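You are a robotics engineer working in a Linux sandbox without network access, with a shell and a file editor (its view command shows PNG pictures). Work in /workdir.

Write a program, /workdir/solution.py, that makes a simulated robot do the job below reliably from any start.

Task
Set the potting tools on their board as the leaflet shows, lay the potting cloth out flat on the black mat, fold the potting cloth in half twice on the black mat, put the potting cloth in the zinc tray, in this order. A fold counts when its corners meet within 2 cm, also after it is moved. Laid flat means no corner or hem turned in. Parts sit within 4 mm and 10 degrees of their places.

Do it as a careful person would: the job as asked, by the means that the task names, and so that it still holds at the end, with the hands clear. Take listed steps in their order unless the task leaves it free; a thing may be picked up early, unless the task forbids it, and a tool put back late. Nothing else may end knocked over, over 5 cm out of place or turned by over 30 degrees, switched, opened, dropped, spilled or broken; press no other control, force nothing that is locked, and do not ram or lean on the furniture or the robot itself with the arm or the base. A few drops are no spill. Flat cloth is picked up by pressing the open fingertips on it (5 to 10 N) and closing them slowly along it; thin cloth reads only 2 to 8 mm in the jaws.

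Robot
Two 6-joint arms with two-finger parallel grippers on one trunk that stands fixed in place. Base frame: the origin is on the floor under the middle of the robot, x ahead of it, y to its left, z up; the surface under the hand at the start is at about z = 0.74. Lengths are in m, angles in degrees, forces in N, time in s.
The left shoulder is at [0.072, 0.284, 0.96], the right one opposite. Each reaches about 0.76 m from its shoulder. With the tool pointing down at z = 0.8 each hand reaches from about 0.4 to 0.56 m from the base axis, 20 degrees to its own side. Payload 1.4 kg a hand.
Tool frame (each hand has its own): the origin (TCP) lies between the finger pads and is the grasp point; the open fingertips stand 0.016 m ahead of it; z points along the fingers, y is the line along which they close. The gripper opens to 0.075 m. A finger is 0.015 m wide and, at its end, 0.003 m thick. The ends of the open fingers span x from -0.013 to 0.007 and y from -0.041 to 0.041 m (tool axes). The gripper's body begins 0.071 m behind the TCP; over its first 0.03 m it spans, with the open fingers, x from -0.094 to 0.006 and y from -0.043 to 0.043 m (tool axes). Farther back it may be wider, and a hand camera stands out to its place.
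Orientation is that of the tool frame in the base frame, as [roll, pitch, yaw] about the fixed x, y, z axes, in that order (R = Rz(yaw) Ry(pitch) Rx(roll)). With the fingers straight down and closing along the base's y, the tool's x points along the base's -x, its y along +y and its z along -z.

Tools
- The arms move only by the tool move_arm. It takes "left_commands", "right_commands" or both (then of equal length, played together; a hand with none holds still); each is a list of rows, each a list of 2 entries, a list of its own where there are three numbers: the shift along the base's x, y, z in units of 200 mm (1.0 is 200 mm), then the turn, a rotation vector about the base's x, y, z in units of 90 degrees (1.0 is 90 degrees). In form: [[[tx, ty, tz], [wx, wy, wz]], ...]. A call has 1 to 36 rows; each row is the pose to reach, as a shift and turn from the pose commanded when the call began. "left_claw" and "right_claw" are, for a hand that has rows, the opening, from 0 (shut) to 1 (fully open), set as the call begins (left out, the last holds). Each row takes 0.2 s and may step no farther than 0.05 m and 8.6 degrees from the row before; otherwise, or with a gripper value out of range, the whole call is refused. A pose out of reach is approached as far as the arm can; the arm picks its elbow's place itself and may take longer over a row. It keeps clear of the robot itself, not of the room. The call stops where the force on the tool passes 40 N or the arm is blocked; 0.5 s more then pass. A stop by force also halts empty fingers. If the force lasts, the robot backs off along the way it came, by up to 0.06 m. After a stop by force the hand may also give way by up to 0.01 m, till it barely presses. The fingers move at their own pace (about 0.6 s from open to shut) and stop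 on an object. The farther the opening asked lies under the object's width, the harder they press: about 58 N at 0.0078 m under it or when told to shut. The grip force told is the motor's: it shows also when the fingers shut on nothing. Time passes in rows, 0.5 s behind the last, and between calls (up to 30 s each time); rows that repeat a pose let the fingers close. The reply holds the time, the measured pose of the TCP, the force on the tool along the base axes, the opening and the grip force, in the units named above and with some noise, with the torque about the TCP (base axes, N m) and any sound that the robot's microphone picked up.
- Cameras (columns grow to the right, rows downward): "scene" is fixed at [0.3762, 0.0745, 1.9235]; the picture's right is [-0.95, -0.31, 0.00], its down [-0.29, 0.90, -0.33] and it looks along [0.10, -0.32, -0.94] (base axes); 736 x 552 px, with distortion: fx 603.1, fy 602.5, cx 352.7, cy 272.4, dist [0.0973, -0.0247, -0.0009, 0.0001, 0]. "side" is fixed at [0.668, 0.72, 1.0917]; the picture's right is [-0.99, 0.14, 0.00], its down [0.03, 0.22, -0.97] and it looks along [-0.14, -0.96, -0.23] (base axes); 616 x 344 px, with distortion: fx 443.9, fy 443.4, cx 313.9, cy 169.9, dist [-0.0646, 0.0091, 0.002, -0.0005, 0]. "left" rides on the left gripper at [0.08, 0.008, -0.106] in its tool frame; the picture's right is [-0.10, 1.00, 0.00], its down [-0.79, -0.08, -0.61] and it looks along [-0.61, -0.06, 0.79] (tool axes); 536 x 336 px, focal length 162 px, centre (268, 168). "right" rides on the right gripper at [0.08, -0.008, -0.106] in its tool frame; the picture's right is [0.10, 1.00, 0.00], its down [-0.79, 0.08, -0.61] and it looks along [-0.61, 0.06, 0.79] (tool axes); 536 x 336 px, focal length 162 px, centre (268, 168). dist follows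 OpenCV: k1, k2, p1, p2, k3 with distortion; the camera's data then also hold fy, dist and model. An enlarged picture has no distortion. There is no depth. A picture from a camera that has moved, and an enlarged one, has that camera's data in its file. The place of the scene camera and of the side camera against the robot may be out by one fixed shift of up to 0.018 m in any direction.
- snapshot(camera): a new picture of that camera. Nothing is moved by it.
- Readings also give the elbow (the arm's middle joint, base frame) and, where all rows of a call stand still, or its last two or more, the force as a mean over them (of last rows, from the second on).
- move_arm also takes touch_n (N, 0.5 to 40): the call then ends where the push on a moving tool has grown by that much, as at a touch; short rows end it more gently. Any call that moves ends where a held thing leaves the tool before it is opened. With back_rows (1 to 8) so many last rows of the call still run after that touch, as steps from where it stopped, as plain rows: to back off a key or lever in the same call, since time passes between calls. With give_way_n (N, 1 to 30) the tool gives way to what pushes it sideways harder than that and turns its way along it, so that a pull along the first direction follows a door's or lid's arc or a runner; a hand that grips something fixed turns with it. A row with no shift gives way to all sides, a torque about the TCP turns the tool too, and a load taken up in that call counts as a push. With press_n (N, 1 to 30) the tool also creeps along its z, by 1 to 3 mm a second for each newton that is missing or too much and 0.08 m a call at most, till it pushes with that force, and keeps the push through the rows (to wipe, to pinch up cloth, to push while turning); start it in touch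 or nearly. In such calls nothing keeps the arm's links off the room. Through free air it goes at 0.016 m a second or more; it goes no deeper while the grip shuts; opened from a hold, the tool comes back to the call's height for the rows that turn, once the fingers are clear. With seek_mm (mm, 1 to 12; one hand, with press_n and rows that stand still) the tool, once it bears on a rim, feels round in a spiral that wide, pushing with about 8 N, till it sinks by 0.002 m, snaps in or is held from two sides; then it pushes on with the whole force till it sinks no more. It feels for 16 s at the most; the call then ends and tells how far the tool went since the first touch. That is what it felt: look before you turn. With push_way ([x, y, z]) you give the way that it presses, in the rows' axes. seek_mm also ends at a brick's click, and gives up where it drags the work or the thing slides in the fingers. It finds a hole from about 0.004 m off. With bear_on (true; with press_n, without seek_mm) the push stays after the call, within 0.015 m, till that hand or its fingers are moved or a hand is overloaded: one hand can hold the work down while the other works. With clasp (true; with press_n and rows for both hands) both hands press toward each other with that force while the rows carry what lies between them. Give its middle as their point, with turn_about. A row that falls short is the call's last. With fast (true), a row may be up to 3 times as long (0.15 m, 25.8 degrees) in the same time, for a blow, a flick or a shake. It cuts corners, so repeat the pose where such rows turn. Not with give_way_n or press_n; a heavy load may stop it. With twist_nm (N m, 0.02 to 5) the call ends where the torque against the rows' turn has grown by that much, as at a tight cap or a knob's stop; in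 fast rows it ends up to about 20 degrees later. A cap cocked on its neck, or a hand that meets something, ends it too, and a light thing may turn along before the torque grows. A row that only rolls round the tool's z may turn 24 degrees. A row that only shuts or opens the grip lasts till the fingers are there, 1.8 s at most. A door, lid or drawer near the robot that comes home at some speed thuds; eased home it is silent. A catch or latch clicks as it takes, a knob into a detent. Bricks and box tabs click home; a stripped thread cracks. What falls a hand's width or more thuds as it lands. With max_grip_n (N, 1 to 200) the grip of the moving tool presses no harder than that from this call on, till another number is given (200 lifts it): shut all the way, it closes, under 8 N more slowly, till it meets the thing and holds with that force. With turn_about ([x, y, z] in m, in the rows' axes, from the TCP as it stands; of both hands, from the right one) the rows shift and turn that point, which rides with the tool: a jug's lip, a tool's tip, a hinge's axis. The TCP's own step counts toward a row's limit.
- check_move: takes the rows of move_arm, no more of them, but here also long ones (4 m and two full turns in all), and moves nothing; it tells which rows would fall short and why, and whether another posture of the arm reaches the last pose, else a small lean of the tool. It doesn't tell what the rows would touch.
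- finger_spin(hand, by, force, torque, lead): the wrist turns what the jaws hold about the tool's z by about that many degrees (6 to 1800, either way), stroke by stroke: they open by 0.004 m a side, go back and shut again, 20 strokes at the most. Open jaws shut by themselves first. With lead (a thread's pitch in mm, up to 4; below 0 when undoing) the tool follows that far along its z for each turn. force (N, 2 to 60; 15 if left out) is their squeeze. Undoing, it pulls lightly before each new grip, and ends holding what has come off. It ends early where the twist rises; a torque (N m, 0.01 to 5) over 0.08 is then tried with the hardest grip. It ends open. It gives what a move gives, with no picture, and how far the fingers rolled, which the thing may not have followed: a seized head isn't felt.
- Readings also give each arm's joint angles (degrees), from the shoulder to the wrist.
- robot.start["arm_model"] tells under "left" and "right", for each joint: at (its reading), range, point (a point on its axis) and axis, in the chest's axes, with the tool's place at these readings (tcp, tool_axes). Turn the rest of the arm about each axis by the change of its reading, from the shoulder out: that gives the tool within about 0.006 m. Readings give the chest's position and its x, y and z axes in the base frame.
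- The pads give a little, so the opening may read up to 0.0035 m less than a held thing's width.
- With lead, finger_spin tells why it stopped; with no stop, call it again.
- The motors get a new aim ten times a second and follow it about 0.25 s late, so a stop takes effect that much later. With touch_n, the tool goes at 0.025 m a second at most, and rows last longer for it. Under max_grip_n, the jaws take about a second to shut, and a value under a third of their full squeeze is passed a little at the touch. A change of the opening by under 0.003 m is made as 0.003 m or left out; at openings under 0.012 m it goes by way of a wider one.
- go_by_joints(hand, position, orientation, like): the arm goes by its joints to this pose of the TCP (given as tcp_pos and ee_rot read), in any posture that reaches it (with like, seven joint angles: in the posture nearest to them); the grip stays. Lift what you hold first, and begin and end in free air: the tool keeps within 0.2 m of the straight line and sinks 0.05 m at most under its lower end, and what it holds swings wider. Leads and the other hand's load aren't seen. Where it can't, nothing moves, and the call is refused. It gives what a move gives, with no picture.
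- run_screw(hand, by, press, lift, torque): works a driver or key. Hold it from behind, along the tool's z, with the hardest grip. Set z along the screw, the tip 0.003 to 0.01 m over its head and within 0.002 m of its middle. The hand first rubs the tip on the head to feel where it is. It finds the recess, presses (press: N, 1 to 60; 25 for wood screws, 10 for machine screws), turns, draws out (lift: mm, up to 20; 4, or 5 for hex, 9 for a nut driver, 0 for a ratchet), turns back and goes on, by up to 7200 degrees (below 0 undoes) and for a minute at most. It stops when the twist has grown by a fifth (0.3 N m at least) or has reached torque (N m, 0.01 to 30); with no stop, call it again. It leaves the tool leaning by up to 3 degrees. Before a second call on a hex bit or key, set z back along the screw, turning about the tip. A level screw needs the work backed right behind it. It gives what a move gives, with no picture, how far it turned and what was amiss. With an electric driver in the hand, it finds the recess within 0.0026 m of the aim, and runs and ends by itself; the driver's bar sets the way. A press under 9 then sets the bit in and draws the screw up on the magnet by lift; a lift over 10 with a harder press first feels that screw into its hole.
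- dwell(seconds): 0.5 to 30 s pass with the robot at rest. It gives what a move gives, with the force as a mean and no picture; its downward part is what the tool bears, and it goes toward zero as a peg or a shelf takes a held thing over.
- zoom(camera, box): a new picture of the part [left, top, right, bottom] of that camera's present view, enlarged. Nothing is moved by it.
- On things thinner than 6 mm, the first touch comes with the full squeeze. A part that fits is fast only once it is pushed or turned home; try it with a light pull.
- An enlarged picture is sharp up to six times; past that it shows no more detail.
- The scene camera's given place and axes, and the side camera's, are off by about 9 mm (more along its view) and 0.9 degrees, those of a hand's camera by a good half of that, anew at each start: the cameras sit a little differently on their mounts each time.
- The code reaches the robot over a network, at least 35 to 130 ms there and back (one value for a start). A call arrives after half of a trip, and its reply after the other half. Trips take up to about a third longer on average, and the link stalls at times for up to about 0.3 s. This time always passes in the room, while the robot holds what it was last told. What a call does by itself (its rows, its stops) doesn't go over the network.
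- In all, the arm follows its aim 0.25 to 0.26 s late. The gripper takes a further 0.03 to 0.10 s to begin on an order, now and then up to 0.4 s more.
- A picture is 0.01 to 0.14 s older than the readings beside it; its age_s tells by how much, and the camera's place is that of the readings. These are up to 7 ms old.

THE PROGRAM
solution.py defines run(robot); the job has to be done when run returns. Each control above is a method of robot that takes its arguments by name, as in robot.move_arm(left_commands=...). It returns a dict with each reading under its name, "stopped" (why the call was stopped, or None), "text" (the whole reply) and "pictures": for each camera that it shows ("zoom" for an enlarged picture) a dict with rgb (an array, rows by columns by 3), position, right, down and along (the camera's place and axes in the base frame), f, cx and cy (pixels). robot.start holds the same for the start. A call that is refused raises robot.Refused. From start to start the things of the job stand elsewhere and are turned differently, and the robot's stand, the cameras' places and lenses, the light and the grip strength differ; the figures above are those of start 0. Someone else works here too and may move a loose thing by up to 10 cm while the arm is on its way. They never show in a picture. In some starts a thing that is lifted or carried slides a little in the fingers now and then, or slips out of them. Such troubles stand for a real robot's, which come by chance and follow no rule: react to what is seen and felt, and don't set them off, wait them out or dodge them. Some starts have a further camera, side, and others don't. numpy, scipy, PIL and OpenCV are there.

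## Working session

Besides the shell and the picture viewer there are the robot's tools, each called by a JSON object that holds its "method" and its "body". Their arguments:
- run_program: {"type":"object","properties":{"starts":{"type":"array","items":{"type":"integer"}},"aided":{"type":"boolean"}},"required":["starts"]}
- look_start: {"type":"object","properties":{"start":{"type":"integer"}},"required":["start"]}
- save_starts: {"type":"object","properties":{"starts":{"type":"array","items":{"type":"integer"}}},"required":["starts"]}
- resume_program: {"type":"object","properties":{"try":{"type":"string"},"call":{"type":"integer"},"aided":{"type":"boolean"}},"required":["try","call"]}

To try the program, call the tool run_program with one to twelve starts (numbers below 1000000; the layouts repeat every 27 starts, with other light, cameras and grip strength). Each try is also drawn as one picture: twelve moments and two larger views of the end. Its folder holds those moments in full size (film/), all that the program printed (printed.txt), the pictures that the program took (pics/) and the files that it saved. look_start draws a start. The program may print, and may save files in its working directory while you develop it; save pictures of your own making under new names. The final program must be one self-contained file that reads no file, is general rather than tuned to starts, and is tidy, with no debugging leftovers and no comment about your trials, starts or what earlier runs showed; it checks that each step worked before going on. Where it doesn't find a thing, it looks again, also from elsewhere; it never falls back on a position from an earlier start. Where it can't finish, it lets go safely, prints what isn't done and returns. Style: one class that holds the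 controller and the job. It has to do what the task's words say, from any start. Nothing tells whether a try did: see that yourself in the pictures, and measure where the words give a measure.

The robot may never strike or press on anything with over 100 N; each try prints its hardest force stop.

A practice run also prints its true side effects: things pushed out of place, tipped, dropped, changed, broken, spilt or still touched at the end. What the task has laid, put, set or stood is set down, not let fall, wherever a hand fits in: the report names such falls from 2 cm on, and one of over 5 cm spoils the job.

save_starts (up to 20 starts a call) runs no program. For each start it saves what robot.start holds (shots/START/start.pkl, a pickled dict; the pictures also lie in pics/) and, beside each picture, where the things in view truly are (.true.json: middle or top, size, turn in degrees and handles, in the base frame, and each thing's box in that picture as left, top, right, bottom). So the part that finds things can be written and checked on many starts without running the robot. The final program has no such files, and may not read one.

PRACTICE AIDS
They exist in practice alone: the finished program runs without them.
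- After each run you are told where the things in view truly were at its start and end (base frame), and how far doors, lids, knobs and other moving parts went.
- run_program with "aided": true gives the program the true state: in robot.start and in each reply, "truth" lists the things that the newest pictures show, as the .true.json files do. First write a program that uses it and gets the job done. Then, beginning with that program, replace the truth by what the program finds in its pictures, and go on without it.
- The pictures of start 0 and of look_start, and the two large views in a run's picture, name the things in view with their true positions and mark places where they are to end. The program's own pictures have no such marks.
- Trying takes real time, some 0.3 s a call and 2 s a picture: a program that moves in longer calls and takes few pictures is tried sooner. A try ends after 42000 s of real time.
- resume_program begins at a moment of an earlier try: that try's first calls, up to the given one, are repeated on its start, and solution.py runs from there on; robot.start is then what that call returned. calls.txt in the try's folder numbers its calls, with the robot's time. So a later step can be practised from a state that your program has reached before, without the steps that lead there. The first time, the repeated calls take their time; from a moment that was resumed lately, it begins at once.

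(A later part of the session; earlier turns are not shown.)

```bash
cd /workdir && cat src/g_arms.py src/h_plan.py
```

```text
class PottingJob:
    """Drives the two arms through the whole job."""

    def __init__(self, robot):
        self.robot = robot
        self.reading = robot.start
        self.errors = {h: np.zeros(len(ERROR_SPREAD)) for h in HANDS}
        self.band = {h: np.tile(FRICTION_BAND, (2, 1)) for h in HANDS}
        self.aim = {h: self.motor_angles(h) for h in HANDS}
        self.sense = {h: np.zeros(6) for h in HANDS}
        self.aim_lost = dict.fromkeys(HANDS, True)
        self.gains = {name: colour_gain(p["rgb"]) for name, p in robot.start["pictures"].items()}
        self.scene, self.scene_pose = camera_of(robot.start["pictures"]["scene"]), None
        self.mat = self.board = self.tray = None
        self.poses, self.seated, self.decoys = {}, set(), []
        self.ground, self.heap, self.homes = None, [], {}

    # ------------------------------------------------------------ moving

    def motor_angles(self, hand):
        return solve_arm(hand, read_pose(self.reading, hand))[0]

    def where(self, hand):
        return true_pose(hand, self.errors[hand], self.motor_angles(hand), self.sense[hand])

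    def gap(self, hand):
        return self.reading[hand + "_finger_gap"]

    def angles_for(self, hand, T):
        """Motor angles that put the tool at these true poses, backlash aside, and their slack."""
        q, slack = solve_arm(hand, pose(p=-self.errors[hand][16:19]) @ T)
        q = q - joint_errors(self.errors[hand], q, 0.0)
        return q, np.minimum(slack + 0.07 * (slack > 0), np.minimum(q - JOINT_LOW, JOINT_HIGH - q).min(-1))

    def aims_along(self, hand, path):
        """Motor aims that lead each joint along a path through its friction band and backlash."""
        anchor, sense = self.motor_angles(hand), self.sense[hand].copy()
        play = self.errors[hand][6:12]
        lag = self.aim[hand] - anchor
        anchor = anchor + play * sense
        aims, senses = [], []
        for q in path:
            moving = np.abs(q - anchor) > 0.0015
            way = np.sign(q - anchor)
            band = np.where(way > 0, *self.band[hand]) * friction_load(q)
            stuck = np.clip(lag * way, band, 1.6 * band) if len(path) == 1 else band
            lag, sense, anchor = np.where(moving, way * stuck, lag), np.where(moving, way, sense), np.where(moving, q, anchor)
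            aims.append(np.clip(anchor - play * sense + lag, JOINT_LOW, JOINT_HIGH))
            senses.append(sense)
        return aims, senses

    def regain_aim(self, hand):
        """Aims the motors where they stand: a stop or a pressing move leaves their aim unknown."""
        self.aim[hand], self.aim_lost[hand] = self.motor_angles(hand), False
        try:
            self.reading = self.robot.go_by_joints(hand=hand, position=self.reading[hand + "_tcp_pos"], like=self.reading[hand + "_joint angles"],
                                                   orientation=self.reading[hand + "_ee_rot"])
        except self.robot.Refused:
            self.aim_lost[hand] = True

    def next_rows(self, goals, stretch):
        """Takes as many motor aims off the list as make one call; gives the rows and the last aims."""
        last = {h: self.aim[h] for h in goals[0]}
        origins = {h: tool_pose(h, q) for h, q in last.items()}
        rows, before = {h: [] for h in last}, {h: np.zeros((2, 3)) for h in last}
        for _ in range(36):
            for parts in itertools.count(1):
                aims = {h: q + (goals[0][h] - q) / parts for h, q in last.items()}
                row = {h: pose_change(origins[h], tool_pose(h, q)) for h, q in aims.items()}
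                if all((np.linalg.norm(row[h] - before[h], axis=1) <= stretch * ROW_LIMITS).all() for h in last):
                    break
            last, before = aims, row
            for h in last:
                rows[h].append((row[h] / ROW_UNITS[:, None]).tolist())
            if parts == 1:
                goals.pop(0)
            if not goals or max(norm(r[1]) for r in row.values()) > 2.4:
                break
        return rows, last

    def play(self, paths, claws=None, still=1, free=False, **options):
        """Runs joint paths of one or both hands together; returns why it was stopped, or None."""
        for h in paths:
            if self.aim_lost[h] and "press_n" not in options:
                self.regain_aim(h)
        plans = {h: self.aims_along(h, p) for h, p in paths.items()}
        goals = [{h: plans[h][0][min(i, len(p) - 1)] for h, p in paths.items()} for i in range(max(map(len, paths.values())) + still)]
        start, stopped = {h: self.motor_angles(h) for h in paths}, None
        while goals and not stopped:
            rows, aims = self.next_rows(goals, 3 if options.get("fast") else 1)
            call = {h + "_commands": r for h, r in rows.items()}
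            call.update({h + "_claw": float(np.clip(gap / FULL_GAP, 0, 1)) for h, gap in (claws or {}).items()})
            self.reading, claws = self.robot.move_arm(**call, **options), None
            self.aim.update(aims)
            stopped = self.reading["stopped"]
        for h in paths:
            q, sense = self.motor_angles(h), plans[h][1][-1]
            self.aim_lost[h] = bool(stopped or "press_n" in options or self.aim_lost[h])
            moved = np.abs(q - start[h]) > 0.003
            self.sense[h] = np.where(moved, np.sign(q - start[h]) if stopped else sense, self.sense[h])
            if free and still and not self.aim_lost[h]:
                self.learn_friction(h, [start[h], *paths[h]], sense)
        return stopped

    def learn_friction(self, hand, path, sense):
        """Follows how far each joint trails its aim, up and down, after it has moved slowly through free air."""
        q = self.motor_angles(hand)
        slow = ((q - path[0]) * sense > 0.006) & (np.abs(path[-1] - path[-2]) < 0.06)
        seen = np.clip((self.aim[hand] - q) * sense / friction_load(q), 0.2 * FRICTION_BAND, 2.2 * FRICTION_BAND)
        self.band[hand] += 0.25 * np.array([slow & (sense > 0), slow & (sense < 0)]) * (seen - self.band[hand])

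    def line(self, hand, goal, step=0.04, start=None):
        """Joint path of a straight move, one entry for each 0.2 s."""
        start = self.where(hand) if start is None else start
        count = math.ceil(max(norm(goal[:3, 3] - start[:3, 3]) / step, norm(turn_of(inverse(start) @ goal)) / 0.13, 1e-9))
        return list(self.angles_for(hand, np.array([blend(start, goal, (i + 1) / count) for i in range(count)]))[0])

    def swing(self, hand, goal, start=None):
        """Joint path with all joints turning evenly to these motor angles."""
        start = self.motor_angles(hand) if start is None else start
        poses = [tool_pose(hand, start + (goal - start) * s) for s in np.linspace(0, 1, 9)]
        steps = [inverse(A) @ B for A, B in zip(poses, poses[1:])]
        count = math.ceil(8 * max(max(norm(S[:3, 3]) / 0.045, norm(turn_of(S)) / 0.136) for S in steps) + 1e-9)
        return [start + (goal - start) * (i + 1) / count for i in range(count)]

    def settle(self, hand, goal, within=0.0012, tries=4):
        """Nudges the tool until it rests at a pose, its height less strictly."""
        for _ in range(tries):
            shift, twist = pose_change(self.where(hand), goal)
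            if (norm(shift * [1, 1, 0.4]) < within and norm(twist) < 0.02) or self.play({hand: [self.angles_for(hand, goal)[0]]}):
                break

    def set_jaws(self, hand, gap, rows=3, **options):
        return self.play({hand: [self.motor_angles(hand) + self.errors[hand][6:12] * self.sense[hand]]}, {hand: gap}, rows - 1, **options)

    # ------------------------------------------------------------ looking

    def picture(self, name, box=None):
        """A developed picture with the camera at its best known pose and the robot blanked out."""
        if box is None:
            cam = camera_of(self.robot.snapshot(camera=name)["pictures"][name])
            if self.gains.get(name) is None:
                self.gains[name] = colour_gain(cam.rgb)
        else:
            cam = camera_of(self.robot.zoom(camera=name, box=[int(round(b)) for b in box])["pictures"]["zoom"])
        if name in HANDS:
            cam.angles, cam.sense = solve_arm(name, cam.T @ inverse(MOUNT[name]))[0], self.sense[name].copy()
            cam.T = true_pose(name, self.errors[name], cam.angles, cam.sense) @ true_mount(name, self.errors[name])
        elif self.scene_pose is not None:
            cam.T = self.scene_pose
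        gain = self.gains[name]
        return cover(develop(cam, np.ones(3) if gain is None else gain), self.robot_mask(cam, name))

    def robot_mask(self, cam, name):
        mask = np.zeros(cam.rgb.shape[:2], np.uint8)
        paint_hull(mask, cam, box_corners(*PLATFORM))
        for hand in HANDS:
            T = cam.T @ inverse(true_mount(hand, self.errors[hand])) if hand == name else self.where(hand)
            for block in hand_blocks(self.gap(hand)):
                paint_hull(mask, cam, apply(T, block))
            if hand != name:
                joints = np.vstack([SHOULDER[hand] - 0.08 * UP, arm_joints(hand, self.motor_angles(hand))])
                for a, b in zip(joints, joints[1:]):
                    paint_hull(mask, cam, np.vstack([box_corners(a, 0.035), box_corners(b, 0.035)]))
        return cv2.dilate(mask, np.ones((5, 5), np.uint8))

    def survey(self):
        """Finds mat, board and tray in the scene camera and fits that camera's pose to them."""
        cam = self.picture("scene")
        mat, board = find_mat(cam)[0], find_board(cam)[0]

        def views(v):
            c, b = moved_camera(cam, nudged(cam.T, v)), slid(board, v[9:])
            return [(c, slid(mat, v[6:9]), MAT_EDGES, None), (c, b, lambda: board_edges(c, b), None)]

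        fit = fit_outlines(views, [0.015] * 3 + [0.012] * 3 + [0.02, 0.02, 0.05] * 2, (8, 5, 3, 2))
        self.scene_pose, self.mat, self.board = nudged(cam.T, fit.v), slid(mat, fit.v[6:9]), slid(board, fit.v[9:])
        self.tray = find_tray(moved_camera(cam, self.scene_pose))[0]
        return fit

    def sight_landmarks(self, hand, cam, reaches):
        """Fits the pose of a hand's camera to the mat and the board."""
        T = true_pose(hand, self.errors[hand], cam.angles, cam.sense) @ true_mount(hand, self.errors[hand])

        def views(v):
            c = moved_camera(cam, nudged(T, v))
            return [(c, self.mat, MAT_EDGES, None), (c, self.board, lambda: board_edges(c, self.board), None)]

        fit = fit_outlines(views, np.repeat([0.06, 0.02], 3), reaches)
        return NS(hand=hand, angles=cam.angles, sense=cam.sense, covariance=fit.covariance, from_mat=inverse(self.mat) @ nudged(T, fit.v))

    def calibration_poses(self, hand, count):
        """Well spread postures, high over the table, from which the hand camera sees the mat's edges."""
        rng = np.random.default_rng(0)
        rim = apply(self.mat, MAT_EDGES[0].points[::6])
        options = []
        for _ in range(1500):
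            p = np.r_[self.mat[:2, 3] + rng.uniform(-0.42, 0.42, 2), rng.uniform(0.94, 1.02)]
            out = heading(p - SHOULDER[hand])
            T = pose(hand_axes(out + rng.uniform(-1.6, 1.6), rng.uniform(0, 0.7), out + rng.uniform(-1.2, 1.2)), p)
            q, slack = solve_arm(hand, T)
            if slack < 0.1 or p[0] < 0.27 or SIDE[hand] * p[1] < -0.2 or abs(out) > 1.3 or not self.clear_of_leaflet(p, 0.14):
                continue
            v = apply(inverse(T @ MOUNT[hand]), rim)
            n = v[:, :2] / np.maximum(v[:, 2:], 1e-3)
            seen = (np.abs(n[:, 0]) < 1.6) & (np.abs(n[:, 1]) < 1.0) & ((n[:, 1] < -0.1) | (np.abs(n[:, 0]) > 0.8))
            options.append((seen.mean(), q))
        options = np.array([q for _, q in sorted(options, key=lambda o: -o[0])[:max(3 * count, len(options) // 2)]])
        chosen, scale = [options[0]], np.array([1.5, 1.5, 1.0, 1.0, 1.5, 0.6])
        while len(chosen) < count:
            chosen.append(options[np.min([np.linalg.norm((options - c) * scale, axis=1) for c in chosen], 0).argmax()])
        route = [min(chosen, key=lambda q: q[0])]
        while len(route) < count:
            route.append(min((q for q in chosen if not any(q is r for r in route)), key=lambda q: np.abs(q - route[-1]).max()))
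        return route

    def clear_of_leaflet(self, p, margin):
        return True if self.board is None else (apply(inverse(self.table_frame()), p)[0] < 0.27 - margin + 0.05)

    def table_frame(self):
        """The mat's pose turned so that its x points from the robot toward the back of the table."""
        across = unit(self.board[:2, 3] - self.tray[:2, 3])
        yaw = heading(self.mat[:, 0])
        yaw += round(wrap(heading(across) - math.pi / 2 - yaw) / (math.pi / 2)) * math.pi / 2
        return flat_pose(*self.mat[:3, 3], yaw)

    def fit_arms(self, sightings, tips):
        """Fits both arms' errors and the place of the surveyed table to the hand cameras' poses and fingertip pixels."""
        size = len(ERROR_SPREAD)
        spread = np.r_[ERROR_SPREAD, ERROR_SPREAD, 0.025, 0.025, 0.02]
        noise = np.diag([0.004 ** 2] * 3 + [0.001 ** 2] * 3)
        whiten = [np.linalg.inv(np.linalg.cholesky(s.covariance + noise)) for s in sightings]

        def misses(w):
            errors, mat = dict(zip(HANDS, (w * spread)[:-3].reshape(2, size))), slid(self.mat, (w * spread)[-3:])
            mounts = {h: true_mount(h, errors[h]) for h in HANDS}
            out = [(project(NS(T=mounts[h], **HAND_LENS), TIP_CORNERS) - tips[h]).ravel() / 0.3 for h in HANDS]
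            for s, W in zip(sightings, whiten):
                model = true_pose(s.hand, errors[s.hand], s.angles, s.sense) @ mounts[s.hand]
                out.append(W @ pose_change(mat @ s.from_mat, model)[::-1].ravel())
            return np.concatenate([w] + [miss / (1 + miss @ miss / 40) ** 0.35 for miss in out])

        start = np.r_[self.errors["left"], self.errors["right"], 0, 0, 0] / spread
        result = optimize.least_squares(misses, start, method="lm", xtol=1e-4, ftol=1e-4)
        v = result.x * spread
        move = slid(self.mat, v[-3:]) @ inverse(self.mat)
        self.errors = dict(zip(HANDS, v[:-3].reshape(2, size)))
        self.scene_pose, self.mat, self.board, self.tray = (move @ T for T in (self.scene_pose, self.mat, self.board, self.tray))
        self.tip_miss = result.fun[len(spread):len(spread) + 8] * 0.3  # DEV
        return np.linalg.norm(result.fun[len(spread) + 8:].reshape(-1, 6), axis=1)

    def calibrate(self):
        """Each hand looks at the table from several postures; that gives its arm's errors and the scene camera's."""
        views = {hand: [] for hand in HANDS}
        for hand in HANDS:
            for q in self.calibration_poses(hand, 9):
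                self.play({hand: self.swing(hand, q)}, still=4, free=True)
                views[hand].append(self.picture(hand))
            self.park([hand])
            self.gains[hand] = np.median([g for g in (colour_gain(cam.rgb) for cam in views[hand]) if g is not None], 0)
            for cam in views[hand]:
                cover(develop(cam, self.gains[hand]), cam.covered)
        tips = {hand: fingertip_pixels(hand, views[hand]) for hand in HANDS}
        for reaches in ((30, 20, 12, 7, 4, 2), (8, 4, 2)):
            sightings = [self.sight_landmarks(hand, cam, reaches) for hand in HANDS for cam in views[hand]]
            misses = self.fit_arms(sightings, tips)
        self.sightings = sightings  # DEV
        return misses

    # ------------------------------------------------------------ keeping clear

    def solids(self, skip=()):
        found = {"platform": [solid(pose(p=PLATFORM[0]), PLATFORM[1])]}
        found["table"] = [solid(pose(p=[0, 0, TABLE_Z - 0.1]), (3, 3, 0.1))]
        found.update(self.furniture(), **self.item_solids(), heap=self.heap)
        return [s for name, parts in found.items() if name not in skip for s in parts]

    def furniture(self):
        F = self.table_frame()
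        rim = [solid(self.tray @ pose(p=[*(TRAY_HALF * side), 0]), (*np.where(side, 0.002, TRAY_HALF), TRAY_RIM))
               for side in ((1, 0), (-1, 0), (0, 1), (0, -1))]
        return {"board": [solid(shifted(self.board, -UP * 0.02), (*BOARD_HALF, 0.02))], "tray": rim,
                "leaflet": [solid(F @ pose(turn([0, 0.55, 0]), [0.38, 0.335, 0.1]), (0.06, 0.25, 0.17))],
                "wall": [solid(F @ pose(p=[0.97, 0, 0]), (0.5, 3, 3))]}

    def item_solids(self):
        return {item.name: [solid(self.poses[item.name] @ s.T, s.half, s.radius) for s in item.solids] for item in KIT if item.name in self.poses}

    def clearance(self, hand, T, q, gap, skip=(), load=None):
        """Least distance of an arm, at true tool poses T with angles q, from the things round it and the other arm."""
        balls = hand_balls(gap) if load is None else np.vstack([hand_balls(gap), load])
        centres, solids = placed(T, balls[:, :3]), self.solids(skip)
        links, link_radii = arm_balls(hand, q)
        least = np.minimum(least_distance(solids, centres, balls[:, 3]), least_distance(solids, links, link_radii))
        if OTHER[hand] not in skip:
            other = OTHER[hand]
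            theirs = hand_balls(self.gap(other))[::3]
            others, other_radii = arm_balls(other, self.motor_angles(other))
            others = np.vstack([others, apply(self.where(other), theirs[:, :3]), SHOULDER[other], SHOULDER[other] - 0.06 * UP])
            other_radii = np.r_[other_radii, theirs[:, 3] + 0.01, 0.06, 0.06]
            mine, radii = np.concatenate([centres[:, ::3], links], 1), np.r_[balls[::3, 3] + 0.01, link_radii]
            for centre, radius in zip(others, other_radii):
                least = np.minimum(least, (np.linalg.norm(mine - centre, axis=2) - radii).min(1) - radius)
        foot = solid(pose(p=SHOULDER[hand] - 0.05 * UP), (0, 0, 0.1), 0.055)
        return np.minimum(least, least_distance([foot], centres, balls[:, 3]))

    def pose_quality(self, hand, T, gap, skip=(), load=None):
        """Joint slack and clearance for true tool poses; poses out of reach get no clearance."""
        q, slack = self.angles_for(hand, T)
        room, ok = np.full(len(T), -1.0), slack > 0.02
        if ok.any():
            room[ok] = self.clearance(hand, T[ok], q[ok], gap, skip, load)
        return slack, room

    def way_to(self, hand, goal, gap=0.0, load=None, skip=()):
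        """Joint path to these motor angles, by way of a raised posture where the direct way is not clear."""
        start, width = self.motor_angles(hand), max(gap, self.gap(hand))

        def room(route):
            q = np.concatenate([np.linspace(a, b, int(np.abs(b - a).max() / 0.04) + 2) for a, b in zip(route, route[1:])])
            T = np.array([true_pose(hand, self.errors[hand], x, 0.0) for x in q])
            clear = self.clearance(hand, T, q, width, skip, load)
            from_start, to_goal = (np.linalg.norm(T[:, :3, 3] - T[i, :3, 3], axis=1) for i in (0, -1))
            wanted = np.minimum(0.03, np.minimum(clear[0] - 0.004 + 0.1 * from_start, clear[-1] - 0.004 + 0.1 * to_goal))
            return (clear - wanted).min()

        def raised(q, by):
            return np.clip(q - by * np.array([0, 1.0, 0.2, -0.8, 0, 0]), JOINT_LOW + 0.05, JOINT_HIGH - 0.05)

        def folded(q):
            return np.r_[q[0], PARKED[1:4] - [0.25, 0, 0.25], PARKED[4], q[5]]

        routes = [[start, goal]] + [[start, raised((start + goal) / 2, by), goal] for by in (0.2, 0.45)]
        routes += [[start, raised(start, by), raised(goal, by), goal] for by in (0.2, 0.45)]
        routes += [[start, raised(start, 0.25), folded(start), folded(goal), raised(goal, 0.25), goal]]
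        route = next((r for r in routes if room(r) >= 0), None) or max(routes, key=room)
        return [q for a, b in zip(route, route[1:]) for q in self.swing(hand, b, a)]

    def travel(self, hand, T, gap=None, load=None, skip=(), **options):
        """Takes an arm clear of everything to a tool pose, setting its opening on the way."""
        path = self.way_to(hand, self.angles_for(hand, T)[0], gap or 0.0, load, skip)
        return self.play({hand: path}, None if gap is None else {hand: gap}, free=True, **options)

    def park(self, hands=HANDS):
        """Folds arms out to their sides, clear of the table and of the scene camera's view."""
        hands = [h for h in hands if np.abs(self.motor_angles(h) - PARKED).max() > 0.1]
        if hands:
            self.play({h: self.way_to(h, PARKED) if self.mat is not None else self.swing(h, PARKED) for h in hands}, free=True)

    def arms_apart(self, poses, gap=0.01):
        """Least distance between the two arms at these tool poses (n x 4 x 4 for each)."""
        balls, sets = hand_balls(gap)[::2], []
        for h in HANDS:
            links, radii = arm_balls(h, self.angles_for(h, poses[h])[0])
            sets.append(np.concatenate([placed(poses[h], balls[:, :3]), links], 1))
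        radii, (a, b) = np.r_[balls[:, 3] + 0.004, radii], sets
        squares = (a ** 2).sum(2)[:, :, None] + (b ** 2).sum(2)[:, None] - 2 * a @ b.transpose(0, 2, 1)
        return (np.sqrt(np.maximum(squares, 0)) - radii[:, None] - radii).min((1, 2))

    def tip(self, hand):
        return apply(self.where(hand), FINGERTIP)

    def plan_carry(self, hand, points, start, wishes, hinge=None, others=None):
        """Tool poses, near the wished axes, that lead the fingertips from a start pose through points; and their cost.

        A hinge is the tool axis that lies along a held crease; others are the other hand's poses at the same times."""
        last, body = self.angles_for(hand, start)[0][None], hand_balls(0.01)
        body, turns = body[body[:, 2] < -0.005], NEAR_TURNS if hinge is None else hinge_turns(hinge)
        totals, layers = np.zeros(1), []
        for i, (p, wish) in enumerate(zip(points, wishes)):
            if hinge is None:
                T = tip_poses(np.concatenate([wish @ turns, turn([0, 0, heading(p - SHOULDER[hand])]) @ STANCES]), p)
                cost = 0.7 * (2 - T[:, :3, 1] @ wish[:, 1] - T[:, :3, 2] @ wish[:, 2])
            else:
                T = tip_poses(wish @ turns, p)
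                cost = 6 * (1 - T[:, :3, :3] @ hinge @ (wish @ hinge)) + (6 if i == len(points) - 1 else 0.5) * (1 - T[:, :3, 2] @ wish[:, 2])
            q, slack = self.angles_for(hand, T)
            cost += 3 * np.maximum(0.2 - slack, 0)
            best = np.argsort(cost + 100 * (slack < 0.04))[:min(250, (slack >= 0.04).sum())]
            if not len(best):
                return None, math.inf
            T, q = T[best], q[best]
            room = self.clearance(hand, T, q, 0.01, skip=("table", OTHER[hand]))
            room = np.minimum(room, (placed(T, body[:, :3])[..., 2] - body[:, 3]).min(1) - MAT_Z + 0.018)
            cost = cost[best] + 60 * np.maximum(0.028 - room, 0) + 50 * (room < 0.008)
            if others is not None:
                cost += crowding(self.arms_apart({hand: T, OTHER[hand]: others[i][None]})) / 2
            steps = totals + 3 * (((q[:, None] - last) * [1, 1, 1, 1, 1, 0.6]) ** 2).sum(2)
            layers.append((T, steps.argmin(1)))
            totals, last = steps.min(1) + cost, q
        k, poses = totals.argmin(), []
        for T, back in layers[::-1]:
            poses.insert(0, T[k])
            k = back[k]
        return poses, float(totals.min())

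    def follow(self, plans, step=0.03, **options):
        """Leads one or both hands through their poses in step with each other."""
        last, paths = {h: self.where(h) for h in plans}, {h: [] for h in plans}
        for goals in zip(*plans.values()):
            goals = dict(zip(plans, goals))
            count = max(len(self.line(h, goals[h], step, last[h])) for h in plans)
            for h in plans:
                between = [blend(last[h], goals[h], (i + 1) / count) for i in range(count)]
                tips = np.linspace(apply(last[h], FINGERTIP), apply(goals[h], FINGERTIP), count + 1)[1:]
                paths[h] += list(self.angles_for(h, tip_poses(np.array(between)[:, :3, :3], tips))[0])
            last = goals
        return self.play(paths, **{"free": True, **options})

    def plan_routes(self, starts, routes, axes=None, creased=False):
        """Plans the fingertips' polylines from start poses; axes are the wished tool axes at their corners."""
        plans, costs, tasks = {}, {}, {}
        points, at = waypoints([[apply(starts[h], FINGERTIP), *routes[h]] for h in routes], 0.06)
        for h, p in zip(routes, points):
            marks = [pose(R) for R in [starts[h][:3, :3], *(axes[h] if axes else [starts[h][:3, :3]] * len(routes[h]))]]
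            wishes = [blend(marks[math.ceil(s) - 1], marks[math.ceil(s)], s - math.ceil(s) + 1)[:3, :3] for s in at]
            tasks[h] = (h, p, starts[h], wishes, unit(np.cross(starts[h][:3, 1], UP)) @ starts[h][:3, :3] if creased else None)
            plans[h], costs[h] = self.plan_carry(*tasks[h])
            if costs[h] >= 50:
                return plans, costs[h]
        if len(plans) == 2 and crowding(self.arms_apart({h: np.array(plans[h]) for h in HANDS})).any():
            for h in (*HANDS, HANDS[0]):
                plans[h], costs[h] = self.plan_carry(*tasks[h], plans[OTHER[h]])
        return plans, sum(costs.values())

    def carry(self, routes, axes=None, step=0.03, **options):
        """Leads the fingertips of one or both hands along polylines; returns False if there is no clear way."""
        plans, cost = self.plan_routes({h: self.where(h) for h in routes}, routes, axes)
        if cost < 50:
            self.follow(plans, step, **options)
        return cost < 50

    def passable(self, plans):
        """Whether the robot itself finds the hands' way through these poses clear of its body and of its other arm."""
        rows = {}
        for h, poses in plans.items():
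            origin = tool_pose(h, self.aim[h])
            goals = [tool_pose(h, q) for q in self.angles_for(h, np.array(poses))[0]]
            rows[h + "_commands"] = [(pose_change(origin, T) / ROW_UNITS[:, None]).tolist() for T in goals[:36]]
        try:
            text = self.robot.check_move(**rows)["text"]
        except self.robot.Refused:
            return True
        if "short" in text: log('   impassable', text[:300])  # DEV
        return not any(float(metres) > 0.004 for metres in re.findall(r"short by ([0-9.]+) m", text))
```

```bash
cd /workdir && cat src/k_items.py
```

```text
    # ------------------------------------------------------------ finding the potting tools

    def floor_under(self, points):
        inside = [distance_to(solid(T, (*half, 1.0)), points) < 0 for T, half in ((self.board, BOARD_HALF), (self.tray, TRAY_HALF))]
        return np.select(inside, [BOARD_Z, TRAY_Z], MAT_Z - 0.001)

    def hidden_by_items(self, cam, skip=None):
        mask = cam.covered.astype(np.uint8)
        for item in KIT:
            if item is not skip and item.name in self.poses:
                for part in item.parts:
                    paint_hull(mask, cam, apply(self.poses[item.name], part.points))
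        return cv2.dilate(mask, np.ones((5, 5), np.uint8))

    def fit_board(self, cam, board, spread, reaches, about=np.eye(4)):
        """Fits the board's pose to a picture; the spread is of its turn and shift about a place on it."""
        hidden = self.hidden_by_items(cam)

        def moved(v):
            return nudged(board @ about, v) @ inverse(about)

        fit = fit_outlines(lambda v: [(cam, moved(v), lambda: board_edges(cam, moved(v)), hidden)], spread, reaches, tolerance=1.3)
        fit.pose = moved(fit.v)
        return fit

    def track_furniture(self, cam, ours=False):
        """Follows the board and the tray in a scene picture; where someone else has put them is their place from then on."""
        level, before = [1e-5, 1e-5, 0.03, 0.01, 0.01, 1e-5], {"board": self.board, "tray": self.tray}
        fit = self.fit_board(cam, self.board, level, (6, 3, 2))
        if fit.share < 0.6:
            board = find_board(cam)[0]
            fit = fit if board is None else max(fit, self.fit_board(cam, board, level, (6, 3, 2)), key=lambda f: f.good)
        log('   board share %.2f' % fit.share, np.round((fit.pose - self.board)[:2, 3] * 1e3, 1))  # DEV
        self.board = fit.pose
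        self.poses.update({item.name: self.board @ item.seat for item in KIT if item.name in self.seated})
        tray, score = find_tray(cam, self.tray)
        log('   tray score %.2f' % score, np.round((tray - self.tray)[:2, 3] * 1e3, 1))  # DEV
        self.tray = tray
        for name, T in before.items():
            shift = (getattr(self, name) - T)[:3, 3]
            self.homes[name] = shifted(self.homes.get(name, T), shift * (norm(shift) > 0.035 and not ours))

    def map_ground(self, cam):
        """Maps how far each place round the mat lies from anything but bare mat or table, and boxes the heaped cloth."""
        grid = box_grid(self.mat[:2, 3], (0.6, 0.6), 0.01, MAT_Z)
        pixels = project(cam, grid).reshape(121, 121, 2)
        on_mat = (distance_to(solid(self.mat, (*MAT_HALF + 0.01, 1.0)), grid) < 0).reshape(121, 121)
        bare = np.maximum(sample(likeness(cam, "mat"), pixels) * on_mat, sample(likeness(cam, "table"), pixels)) > 0.4
        bare = ndimage.binary_closing(bare) & ((self.floor_under(grid) < MAT_Z) & (apply(inverse(self.table_frame()), grid)[:, 0] < 0.27)).reshape(121, 121)
        self.ground = NS(origin=grid[0, :2], room=ndimage.distance_transform_edt(bare) * 0.01)
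        view, self.heap = self.look_at_cloth(), []
        if view is not None:
            middle, size, angle = cv2.minAreaRect(view.outline.astype(np.float32))
            self.heap = [solid(flat_pose(*middle, MAT_Z, math.radians(angle)), (*np.maximum(np.array(size) / 2 - inset, 0), height), 0.04)
                         for inset, height in ((0.04, 0.04), (0.07, 0.075))]

    def search_area(self, middle):
        """An enlarged scene picture round a place, without the look-alikes on leaflet and tags, and the places in it."""
        places = box_grid(middle, (0.2, 0.2), 0.004)
        places[:, 2] = self.floor_under(places)
        cam = self.zoom_on("scene", box_corners([*middle, TABLE_Z + 0.06], [0.21, 0.21, 0.06]))
        mask, leaflet = cam.covered.astype(np.uint8), self.furniture()["leaflet"][0]
        paint_hull(mask, cam, apply(leaflet.T, box_corners([0, 0, 0], leaflet.half * [0.3, 0.9, 0.8])))
        for y in TAGS.values():
            paint_hull(mask, cam, apply(self.board, box_corners([TAG_X, y, 0], [*TAG_HALF + 0.002, 0])))
        rim = np.min([distance_to(s, places) for s in self.furniture()["tray"]], 0)
        return cover(cam, mask), places[(np.abs(apply(inverse(self.table_frame()), places)[:, 0] - 0.1) < 0.35) & (rim > 0.013)]

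    def locate(self, item, areas):
        """Seeks an item where it last was, else all over the table; areas holds the pictures taken so far."""
        def area(middle):
            key = tuple(middle[:2].round(3))
            areas[key] = areas.get(key) or self.search_area(middle[:2])
            return areas[key]

        seen = item.name in self.poses
        known = self.poses.pop(item.name, pose(self.poses.get("squeeze bottle", self.tray)[:3, :3], self.tray[:3, 3]))
        first = {TRAY_Z: self.tray, BOARD_Z: self.board}.get(float(self.floor_under(known[:3, 3])), known)[:3, 3]
        best = seek_item(area(first)[0], item, box_grid(known[:2, 3], (0.008, 0.008), 0.004, known[2, 3]), known) if seen else None
        if best: log('   stay', item.name, '%.2f' % best.quality, np.round((best.pose - known)[:3, 3] * 1e3), round(math.degrees(wrap(heading(best.pose[:, 0]) - heading(known[:, 0])))), dev_miss(self, item, best.pose))  # DEV
        if best is None or best.quality < (0.3 if item.name in self.seated else 0.47):
            tiles = apply(self.table_frame(), box_grid((0.1, 0), (0.15, 0.72), 0.33))
            taken = [s for name, parts in self.item_solids().items() for s in parts if name in areas["found"] | self.seated]
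            taken += [solid(P, (0, 0, 1), 0.02) for name, P in self.decoys if name == item.name]
            for middle in [first, *sorted(tiles, key=lambda p: norm(p - known[:3, 3]))]:
                cam, places = area(middle)
                free = np.min([distance_to(s, places) for s in taken] + [np.ones(len(places))], 0) > 0.006
                fit = seek_item(cam, item, places[free] + item.rest * UP, known)
                log('   seek', item.name, fit and '%.2f %.2f' % (fit.quality, fit.share), dev_miss(self, item, fit and fit.pose))  # DEV
                best = fit if fit and (best is None or fit.quality > best.quality) else best
                if best and best.quality > 0.56:
                    break
            if best is None or best.quality < 0.42:
                self.decoys = [d for d in self.decoys if d[0] != item.name]
                return
        self.poses[item.name] = best.pose
        areas["found"].add(item.name)

    def review(self):
        """Looks over the whole table: board, tray, free ground, and which items are in their seats."""
        self.park()
        cam = self.picture("scene")
        self.track_furniture(cam)
        areas = {"found": set()}
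        for item in sorted(KIT, key=lambda item: {"grey": 0, "pale": 2}.get(item.parts[0].colour, 1)):
            self.locate(item, areas)
            shift, twist = pose_change(self.board @ item.seat, self.poses.get(item.name, self.tray))
            if norm(shift) < (0.007 if item.name in self.seated else 0.003) and norm(twist) < 0.14:
                self.seated.add(item.name)
                self.poses[item.name] = self.board @ item.seat
            else:
                self.seated.discard(item.name)
        self.map_ground(cam)

    def look_at_item(self, hand, item):
        """An item's pose as a hand's camera sees it near where it is expected, or None."""
        P = self.poses[item.name]
        for reach in (0.005, 0.014):
            cam = self.zoom_on(hand, apply(P, item.bulk)[:, None] + box_corners([0, 0, 0], 3 * reach + 0.003))
            fit = spot_item(cam, item, P, [0.004, 0.004, 0.002 if item.upright else 9 * reach, reach, reach, 0.002])
            log('   look', hand, '%.2f %.2f' % (fit.quality, fit.share), np.round((fit.pose - P)[:3, 3] * 1e3, 1), dev_miss(self, item, fit.pose)); dev_pic(self, 'look', cam, item, fit.pose)  # DEV
            if fit.quality > (0.45 if item.parts[0].colour == "pale" else 0.34):
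                return flat_pose(*fit.pose[:3, 3], heading(fit.pose[:, 0]))
        return None

    def look_in_hand(self, hand, item, grasp):
        """The tool's pose in the frame of the item that it holds, which may have slid in the fingers."""
        T = self.where(hand)
        P, closing = T @ inverse(grasp), unit(T[:3, 1] * [1, 1, 0])
        cam = develop(self.zoom_on(hand, apply(P, item.bulk)[:, None] + box_corners([0, 0, 0], 0.014)), self.gains[hand])
        axes = np.array([np.cross(closing, UP), closing, UP]).T
        fit = spot_item(cam, squashed(item, grasp[:3, 1], self.gap(hand)), P, [0.005, 0.07, 0.008, 0.003, 0.0007, 0.005], axes)
        log('   in hand %.2f %.2f' % (fit.quality, fit.share), np.round(pose_change(P, fit.pose) @ axes * [[1e3], [57.3]], 1).tolist(), dev_miss(self, item, fit.pose)); dev_pic(self, 'held', cam, item, fit.pose)  # DEV
        self.poses[item.name] = fit.pose if fit.quality > 0.36 else P
        return inverse(self.poses[item.name]) @ T

    def look_at_seat(self, hand, item):
        """The pose of an item's seat as a hand's camera sees it, or None if the board is not where it was."""
        cam = self.picture(hand)
        fit = self.fit_board(cam, self.board, [0.008, 0.008, 0.015, 0.005, 0.005, 0.003], (10, 6, 3, 2), item.seat)
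        log('   seat %.2f %d' % (fit.share, fit.good), np.round(fit.v * np.repeat([57.3, 1e3], 3), 1), 'sd', np.round(np.sqrt(np.diag(fit.covariance))[3:] * 1e3, 1)); dev_pic(self, 'board', cam, item, fit.pose)  # DEV
        return fit.pose @ item.seat if fit.share > 0.45 else None

    def sits_well(self, hand, item):
        """Whether a hand's camera shows an item in its seat."""
        seat = self.look_at_seat(hand, item)
        if seat is None:
            return False
        cam = self.zoom_on(hand, apply(seat, item.bulk)[:, None] + box_corners([0, 0, 0], 0.015))
        fit = spot_item(cam, item, seat, [0.02, 0.02, 0.002 if item.upright else 0.03, 0.004, 0.004, 0.0015])
        miss = pose_change(seat, fit.pose)
        log('   sits %.2f %.2f' % (fit.quality, fit.share), np.round(miss @ seat[:3, :3] * [[1e3], [57.3]], 1).tolist(), dev_seat(self, item)); dev_pic(self, 'sits', cam, item, fit.pose)  # DEV
        return fit.quality > 0.36 and norm(miss[0, :2]) < 0.005 and miss[0, 2] < 0.004 and norm(miss[1]) < 0.12

    # ------------------------------------------------------------ planning a tool's way

    def eased(self, hand, T, most=0.42):
        """Tool poses that lean outward, about the TCP, as little as brings them well within reach."""
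        out = T[:, :3, 3] - SHOULDER[hand]
        axes = np.cross(out, UP) / np.linalg.norm(out[:, :2], axis=1, keepdims=True)
        options = np.tile(T, (5, 1, 1, 1))
        for option, lean in zip(options, np.linspace(0, most, 5)):
            option[:, :3, :3] = Rotation.from_rotvec(lean * axes).as_matrix() @ T[:, :3, :3]
        ease = np.minimum(self.angles_for(hand, options)[1], 0.2) - 0.02 * np.arange(5)[:, None]
        return options[ease.argmax(0), np.arange(len(T))]

    def hover_over(self, hand, T):
        """Where a hand waits before it goes down to tool poses."""
        return self.eased(hand, (pose(p=0.05 * UP) @ T @ STAND_OFF).reshape(-1, 4, 4)).reshape(T.shape)

    def access_cost(self, hand, item, places, grasps):
        """What it costs a hand to come to an item and to leave it, for item poses that stand on one level."""
        T, floor = places @ grasps, self.floor_under(places[0, :3, 3])
        lifted = self.eased(hand, pose(p=0.04 * UP) @ T, item.sway)
        stations = np.concatenate([T, T @ blend(np.eye(4), STAND_OFF, 0.5), T @ STAND_OFF, self.hover_over(hand, T), lifted])
        slack, room = self.pose_quality(hand, stations, item.opening, (item.name, "table", OTHER[hand], "board" * int(floor == BOARD_Z)))
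        body = hand_balls(item.opening)
        body = body[body[:, 2] < -0.025]
        slack, room = slack.reshape(5, -1).min(0), room.reshape(5, -1).min(0)
        room = np.minimum(room, (placed(T, body[:, :3])[..., 2] - body[:, 3]).min(1) - floor - 0.004)
        reach = np.linalg.norm(T[:, :2, 3] - SHOULDER[hand][:2], axis=1)
        return ((1.5 if item.upright else 5) * (1 + T[:, 2, 2]) + 4 * np.maximum(reach - 0.5, 0) + 5 * np.maximum(0.25 - slack, 0)
                + 100 * np.maximum(0.02 - room, 0) + 50 * ((slack < 0.03) | (room < 0.001)))

    def best_tilts(self, hand, item, P, grasps, dislike=12):
        """For each grasp, the cost of access to an item's pose, and that pose rolled as suits the hand best."""
        cost = self.access_cost(hand, item, np.repeat(P @ item.tilts, len(grasps), 0), np.tile(grasps, (len(item.tilts), 1, 1)))
        cost = cost.reshape(-1, len(grasps)) + dislike * item.tilts[:, 2, 1, None] ** 2
        return cost.min(0), P @ item.tilts[cost.argmin(0)]

    def plan_lift(self, hand, item, A, B, grasp):
        """Tool poses that swing an item from over one pose to over another, round or over what stands between; and their cost."""
        out = np.array([A, B])[:, :2, 3] - SHOULDER[hand][:2]
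        bearing, radius = np.arctan2(out[:, 1], out[:, 0]), np.linalg.norm(out, axis=1)
        spin = np.diff(bearing + wrap(np.array([heading((P @ grasp)[:, 1]) for P in (A, B)]) - math.pi / 2 - bearing))[0]
        s = np.pad(np.linspace(0, 1, 2 + int(max(norm(out[1] - out[0]) / 0.035, abs(spin) / 0.2))), 3, "edge")
        turns = np.array([pose(turn(spin * x * UP)) @ blend(A, pose(turn(-spin * UP)) @ B, x) for x in s])

        def tools(steps, detours):
            P, at = turns[steps], np.interp(s[steps], (0, 1), bearing)
            xy = SHOULDER[hand][:2] + ((np.interp(s[steps], (0, 1), radius) + detours[:, 0]) * [np.cos(at), np.sin(at)]).T
            P[:, :3, 3] = lift_to(xy, LIFT_Z + item.rest + detours[:, 1])
            return self.eased(hand, P @ grasp, item.sway), np.linalg.norm(xy[:, None] - SHOULDER[hand][:2] - out, axis=2).min(1)

        for detours in (DETOURS[:1], DETOURS):
            T, from_end = tools(np.repeat(np.arange(len(s)), len(detours)), np.tile(detours, (len(s), 1)))
            slack, room = self.pose_quality(hand, T, item.width, (item.name, OTHER[hand]), balls_at(apply(inverse(grasp), item.bulk), 0.002))
            wanted = np.minimum(0.004 + 0.3 * from_end, 0.018)
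            costs = (np.maximum(0.15 - slack, 0) + 60 * np.maximum(wanted - room, 0) + 50 * (room < 0.4 * wanted)).reshape(len(s), -1)
            if costs.sum() < 0.1:
                break
        route, cost = cheapest_route(costs + detours[:, 1], detours)
        chosen = ndimage.gaussian_filter1d(detours[route], 0.6, axis=0)
        chosen[[0, -1]] = 0
        moves = np.r_[True, (np.abs(np.diff(np.column_stack([s, chosen]), axis=0)) > 1e-3).any(1)]
        return list(tools(np.nonzero(moves)[0], chosen[moves])[0]), cost

    def relay_places(self, item):
        """Poses in which an item can be set down on free ground, and their costs."""
        spots = lift_to(self.ground.origin + 0.01 * np.argwhere(self.ground.room[::3, ::3] > 0.035) * 3, MAT_Z + item.rest)
        spots = spots[np.max([np.linalg.norm(spots - SHOULDER[h], axis=1) for h in HANDS], 0) < 0.72]
        S = level_poses(spots, np.radians(np.arange(0, 360, 20)))
        room = map_value(self.ground, self.ground.room, placed(S, item.bulk[::3])).min(1, initial=1)
        return S[room > 0.015], 25 * np.maximum(0.06 - room[room > 0.015], 0)

    def easiest_grasps(self, hand, S, grasps, ends, costs):
        """For each of the poses, which grasp looks easiest between there and its end pose, and a rough cost of that."""
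        best = np.argsort(costs)[:14]
        T = S[:, None] @ grasps[best]
        q, slack = self.angles_for(hand, T)
        slack = np.minimum(slack, self.angles_for(hand, pose(p=0.08 * UP) @ T)[1])
        swing = np.abs(q - self.angles_for(hand, ends[best] @ grasps[best])[0]) @ [0.5, 0.3, 0.3, 0.1, 0.3, 0.15]
        cost = costs[best] + swing + 5 * np.maximum(0.25 - slack, 0) + 50 * (slack < 0.03)
        return best[cost.argmin(1)], cost.min(1)

    def plan_move(self, item, holder=None, grasp=None, relay_cost=2.0):
        """The best next move of an item: into its seat, or to a place from where it can be brought there; or None."""
        P, seat = self.poses[item.name], self.board @ item.seat
        grasps = item.grasps if holder is None else grasp[None]
        takes = {h: self.best_tilts(h, item, P, grasps) for h in HANDS} if holder is None else {holder: (np.zeros(1), P[None])}
        gives = {h: self.best_tilts(h, item, seat, item.grasps, 50) for h in HANDS}
        moves = []

        def consider(hand, k, target, cost, final):
            if cost < min([m.cost for m in moves] + [50]):
                way, more = self.plan_lift(hand, item, takes[hand][1][k], target, grasps[k])
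                moves.append(NS(hand=hand, grasp=grasps[k], start=takes[hand][1][k], target=target, way=way, final=final, cost=cost + more))

        for hand, (cost, _) in takes.items():
            more, ends = gives[hand] if holder is None else self.best_tilts(hand, item, seat, grasps, 50)
            for k in np.argsort(cost + more)[:8]:
                consider(hand, k, ends[k], (cost + more)[k], True)
        S, ground = self.relay_places(item)
        pairs = [(a, b) for a in takes for b in HANDS if len(S) and takes[a][0].min() + gives[b][0].min() + relay_cost < min([m.cost for m in moves] + [50])]
        for first, second in pairs:
            (i, a), (k, b) = (self.easiest_grasps(first, S, grasps, *takes[first][::-1]), self.easiest_grasps(second, S, item.grasps, *gives[second][::-1]))
            order = np.argsort(a + b + ground)
            order = order[np.sort(np.unique(S[order, :2, 3].round(3), axis=0, return_index=True)[1])][:60]
            cost = (relay_cost + ground[order] + takes[first][0][i[order]] + gives[second][0][k[order]]
                    + self.access_cost(first, item, S[order], grasps[i[order]]) + self.access_cost(second, item, S[order], item.grasps[k[order]]))
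            for c, n in sorted(zip(cost, order))[:6]:
                if c < min([m.cost for m in moves] + [50]):
                    consider(first, i[n], S[n], c + self.plan_lift(second, item, S[n], gives[second][1][k[n]], item.grasps[k[n]])[1], False)
        return min((m for m in moves if m.cost < 50), key=lambda m: m.cost, default=None)

    # ------------------------------------------------------------ moving a tool

    def holds(self, hand, item):
        return abs(self.gap(hand) - item.width + 0.003) < 0.008

    def back_off(self, hand, T):
        """Draws the open hand back from a tool pose and up."""
        return self.follow({hand: [T @ STAND_OFF, self.hover_over(hand, T)]}, 0.03, still=0)

    def feel_floor(self, hand, item, T):
        """Touches the ground beside a flat item; gives the tool pose put right in height, or None if a finger stands on something."""
        P = self.poses[item.name]
        clear = item.rest - GRIP_DEPTH if self.floor_under(P[:3, 3]) < P[2, 3] - 0.006 else 0.0005
        for depth in (clear + 0.007, clear + 0.014):
            self.follow({hand: [shifted(T, -depth * UP)]}, 0.008, free=False)
            sunk = T[2, 3] - self.where(hand)[2, 3]
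            if sunk < depth - 0.003:
                break
        log('   floor %.1f of %.1f' % (sunk * 1e3, depth * 1e3), self.reading[hand + '_ft_force'])  # DEV
        return shifted(T, (clear - sunk) * UP) if sunk > clear - 0.008 else None

    def pick_item(self, item, move):
        """Looks at an item from close by and grips it; gives the tool's pose in the item's frame, or None."""
        hand, tilt = move.hand, inverse(self.poses[item.name]) @ move.start
        T = move.start @ move.grasp
        self.travel(hand, self.hover_over(hand, T), item.opening, still=0)
        for _ in range(3):
            self.follow({hand: [T @ STAND_OFF]}, 0.03, still=3)
            P = self.look_at_item(hand, item)
            if P is None or self.access_cost(hand, item, (P @ tilt)[None], move.grasp[None])[0] > 50:
                self.follow({hand: [self.hover_over(hand, T)]}, 0.03, still=0)
                if P is None:
                    self.decoys.append((item.name, self.poses.pop(item.name)))
                else:
                    self.poses[item.name] = P
                return None
            change, self.poses[item.name] = pose_change(self.poses[item.name], P), P
            T = P @ tilt @ move.grasp
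            if norm(change[0]) < 0.012 and norm(change[1]) < 0.1:
                break
        near = T @ pose(p=-(0.035 if item.upright else 0.02) * UP)
        stopped = self.follow({hand: [near]}, 0.02)
        self.settle(hand, near, 0.0015, 2)
        goal = None if stopped else T if item.upright else self.feel_floor(hand, item, T)
        if goal is not None and not self.follow({hand: [goal]}, 0.01):
            self.settle(hand, goal, 0.002 if item.upright else 0.0012, 2)
            reached = self.where(hand)
            self.work_jaws([hand], 0, 2, max_grip_n=item.force)
            log('   grip', hand, self.gap(hand), np.round(pose_change(goal, reached) @ T[:3, :3] * [[1e3], [57.3]], 1).tolist())  # DEV
            if self.holds(hand, item):
                return move.grasp @ pose(p=(inverse(goal) @ reached)[:3, 3] * [1, 0, 1])
        self.work_jaws([hand], item.opening)
        self.back_off(hand, T)
        return None

    def lower_item(self, hand, item, T):
        """Lowers the held item until it rests; tells whether it came down as far as this tool pose."""
        above = shifted(T, (0.018 if item.upright else 0.012) * UP)
        self.follow({hand: [above]}, 0.015)
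        self.settle(hand, above, 0.0012, 5)
        log('   above', np.round(pose_change(above, self.where(hand)) * [[1e3], [57.3]], 1).tolist())  # DEV
        self.follow({hand: [shifted(T, -0.005 * UP)]}, 0.007, free=False, still=2)
        log('   down', np.round(pose_change(T, self.where(hand)) * [[1e3], [57.3]], 1).tolist(), self.reading[hand + '_ft_force'])  # DEV
        left = self.where(hand)[:3, 3] - T[:3, 3]
        return left[2] < 0.0055 if item.upright else left[2] < 0.0025 or (left[2] < 0.007 and norm(left[:2]) < 0.0025)

    def deliver(self, item, move, grasp):
        """Carries the held item where the move takes it and sets it down there; False if it is lost on the way."""
        hand = move.hand
        for _ in range(3):
            for way, step, still in (move.way[:1], 0.015, 1), (move.way[1:], 0.04, 4):
                if self.holds(hand, item):
                    self.follow({hand: way}, step, still=still)
                    self.poses[item.name] = self.where(hand) @ inverse(grasp)
            if not self.holds(hand, item):
                log('   LOST', self.gap(hand))  # DEV
                self.follow({hand: [shifted(self.where(hand), 0.06 * UP)]}, 0.03, still=0)
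                return False
            for _ in range(3):
                grasp = self.look_in_hand(hand, item, grasp)
                seat = self.look_at_seat(hand, item) if move.final else None
                if move.final and seat is None:
                    break
                target = seat @ inverse(self.board @ item.seat) @ move.target if move.final else move.target
                T = target @ grasp
                if self.lower_item(hand, item, T) or not move.final:
                    self.release(hand, item, target, T, move.final)
                    return True
                self.follow({hand: [shifted(T, 0.025 * UP)]}, 0.015, still=3)
            self.track_furniture(self.picture("scene"))
            move = self.plan_move(item, hand, grasp) or move
        self.lower_item(hand, item, move.target @ grasp)
        self.release(hand, item, move.target, move.target @ grasp, move.final)
        return True

    def release(self, hand, item, target, T, final):
        self.work_jaws([hand], item.opening)
        self.poses[item.name] = flat_pose(*target[:3, 3], heading(target[:, 0]))
        self.follow({hand: [T @ pose(p=-0.02 * UP)]}, 0.01, still=0)
        self.follow({hand: [T @ STAND_OFF]}, 0.025, still=3 * final)
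        if final and self.sits_well(hand, item):
            self.seated.add(item.name)
        self.follow({hand: [self.hover_over(hand, T)]}, 0.03, still=0)

    def set_tools(self):
        """Brings each item into its seat, by way of a place on the table where no one hand reaches both."""
        tries, relays, item = dict.fromkeys([i.name for i in KIT], 0), 0, None
        while True:
            if item is None:
                self.review()
                item = next((i for i in KIT if i.name not in self.seated and tries[i.name] < 9), None)
                if item is None:
                    return len(self.seated) == len(KIT)
            tries[item.name] += 1
            move = self.plan_move(item, relay_cost=2.0 + 2 * relays) if item.name in self.poses else None
            log('MOVE', item.name, move and dev_move(move), 't %.0f' % self.reading['clock'])  # DEV
            self.park([h for h in HANDS if move is None or h != move.hand])
            grasp = move and self.pick_item(item, move)
            relayed = grasp is not None and self.deliver(item, move, grasp) and not move.final
            if move and move.final: log('=====', item.name, item.name in self.seated, dev_seat(self, item))  # DEV
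            item, relays = (item, relays + 1) if relayed else (None, 0)
```

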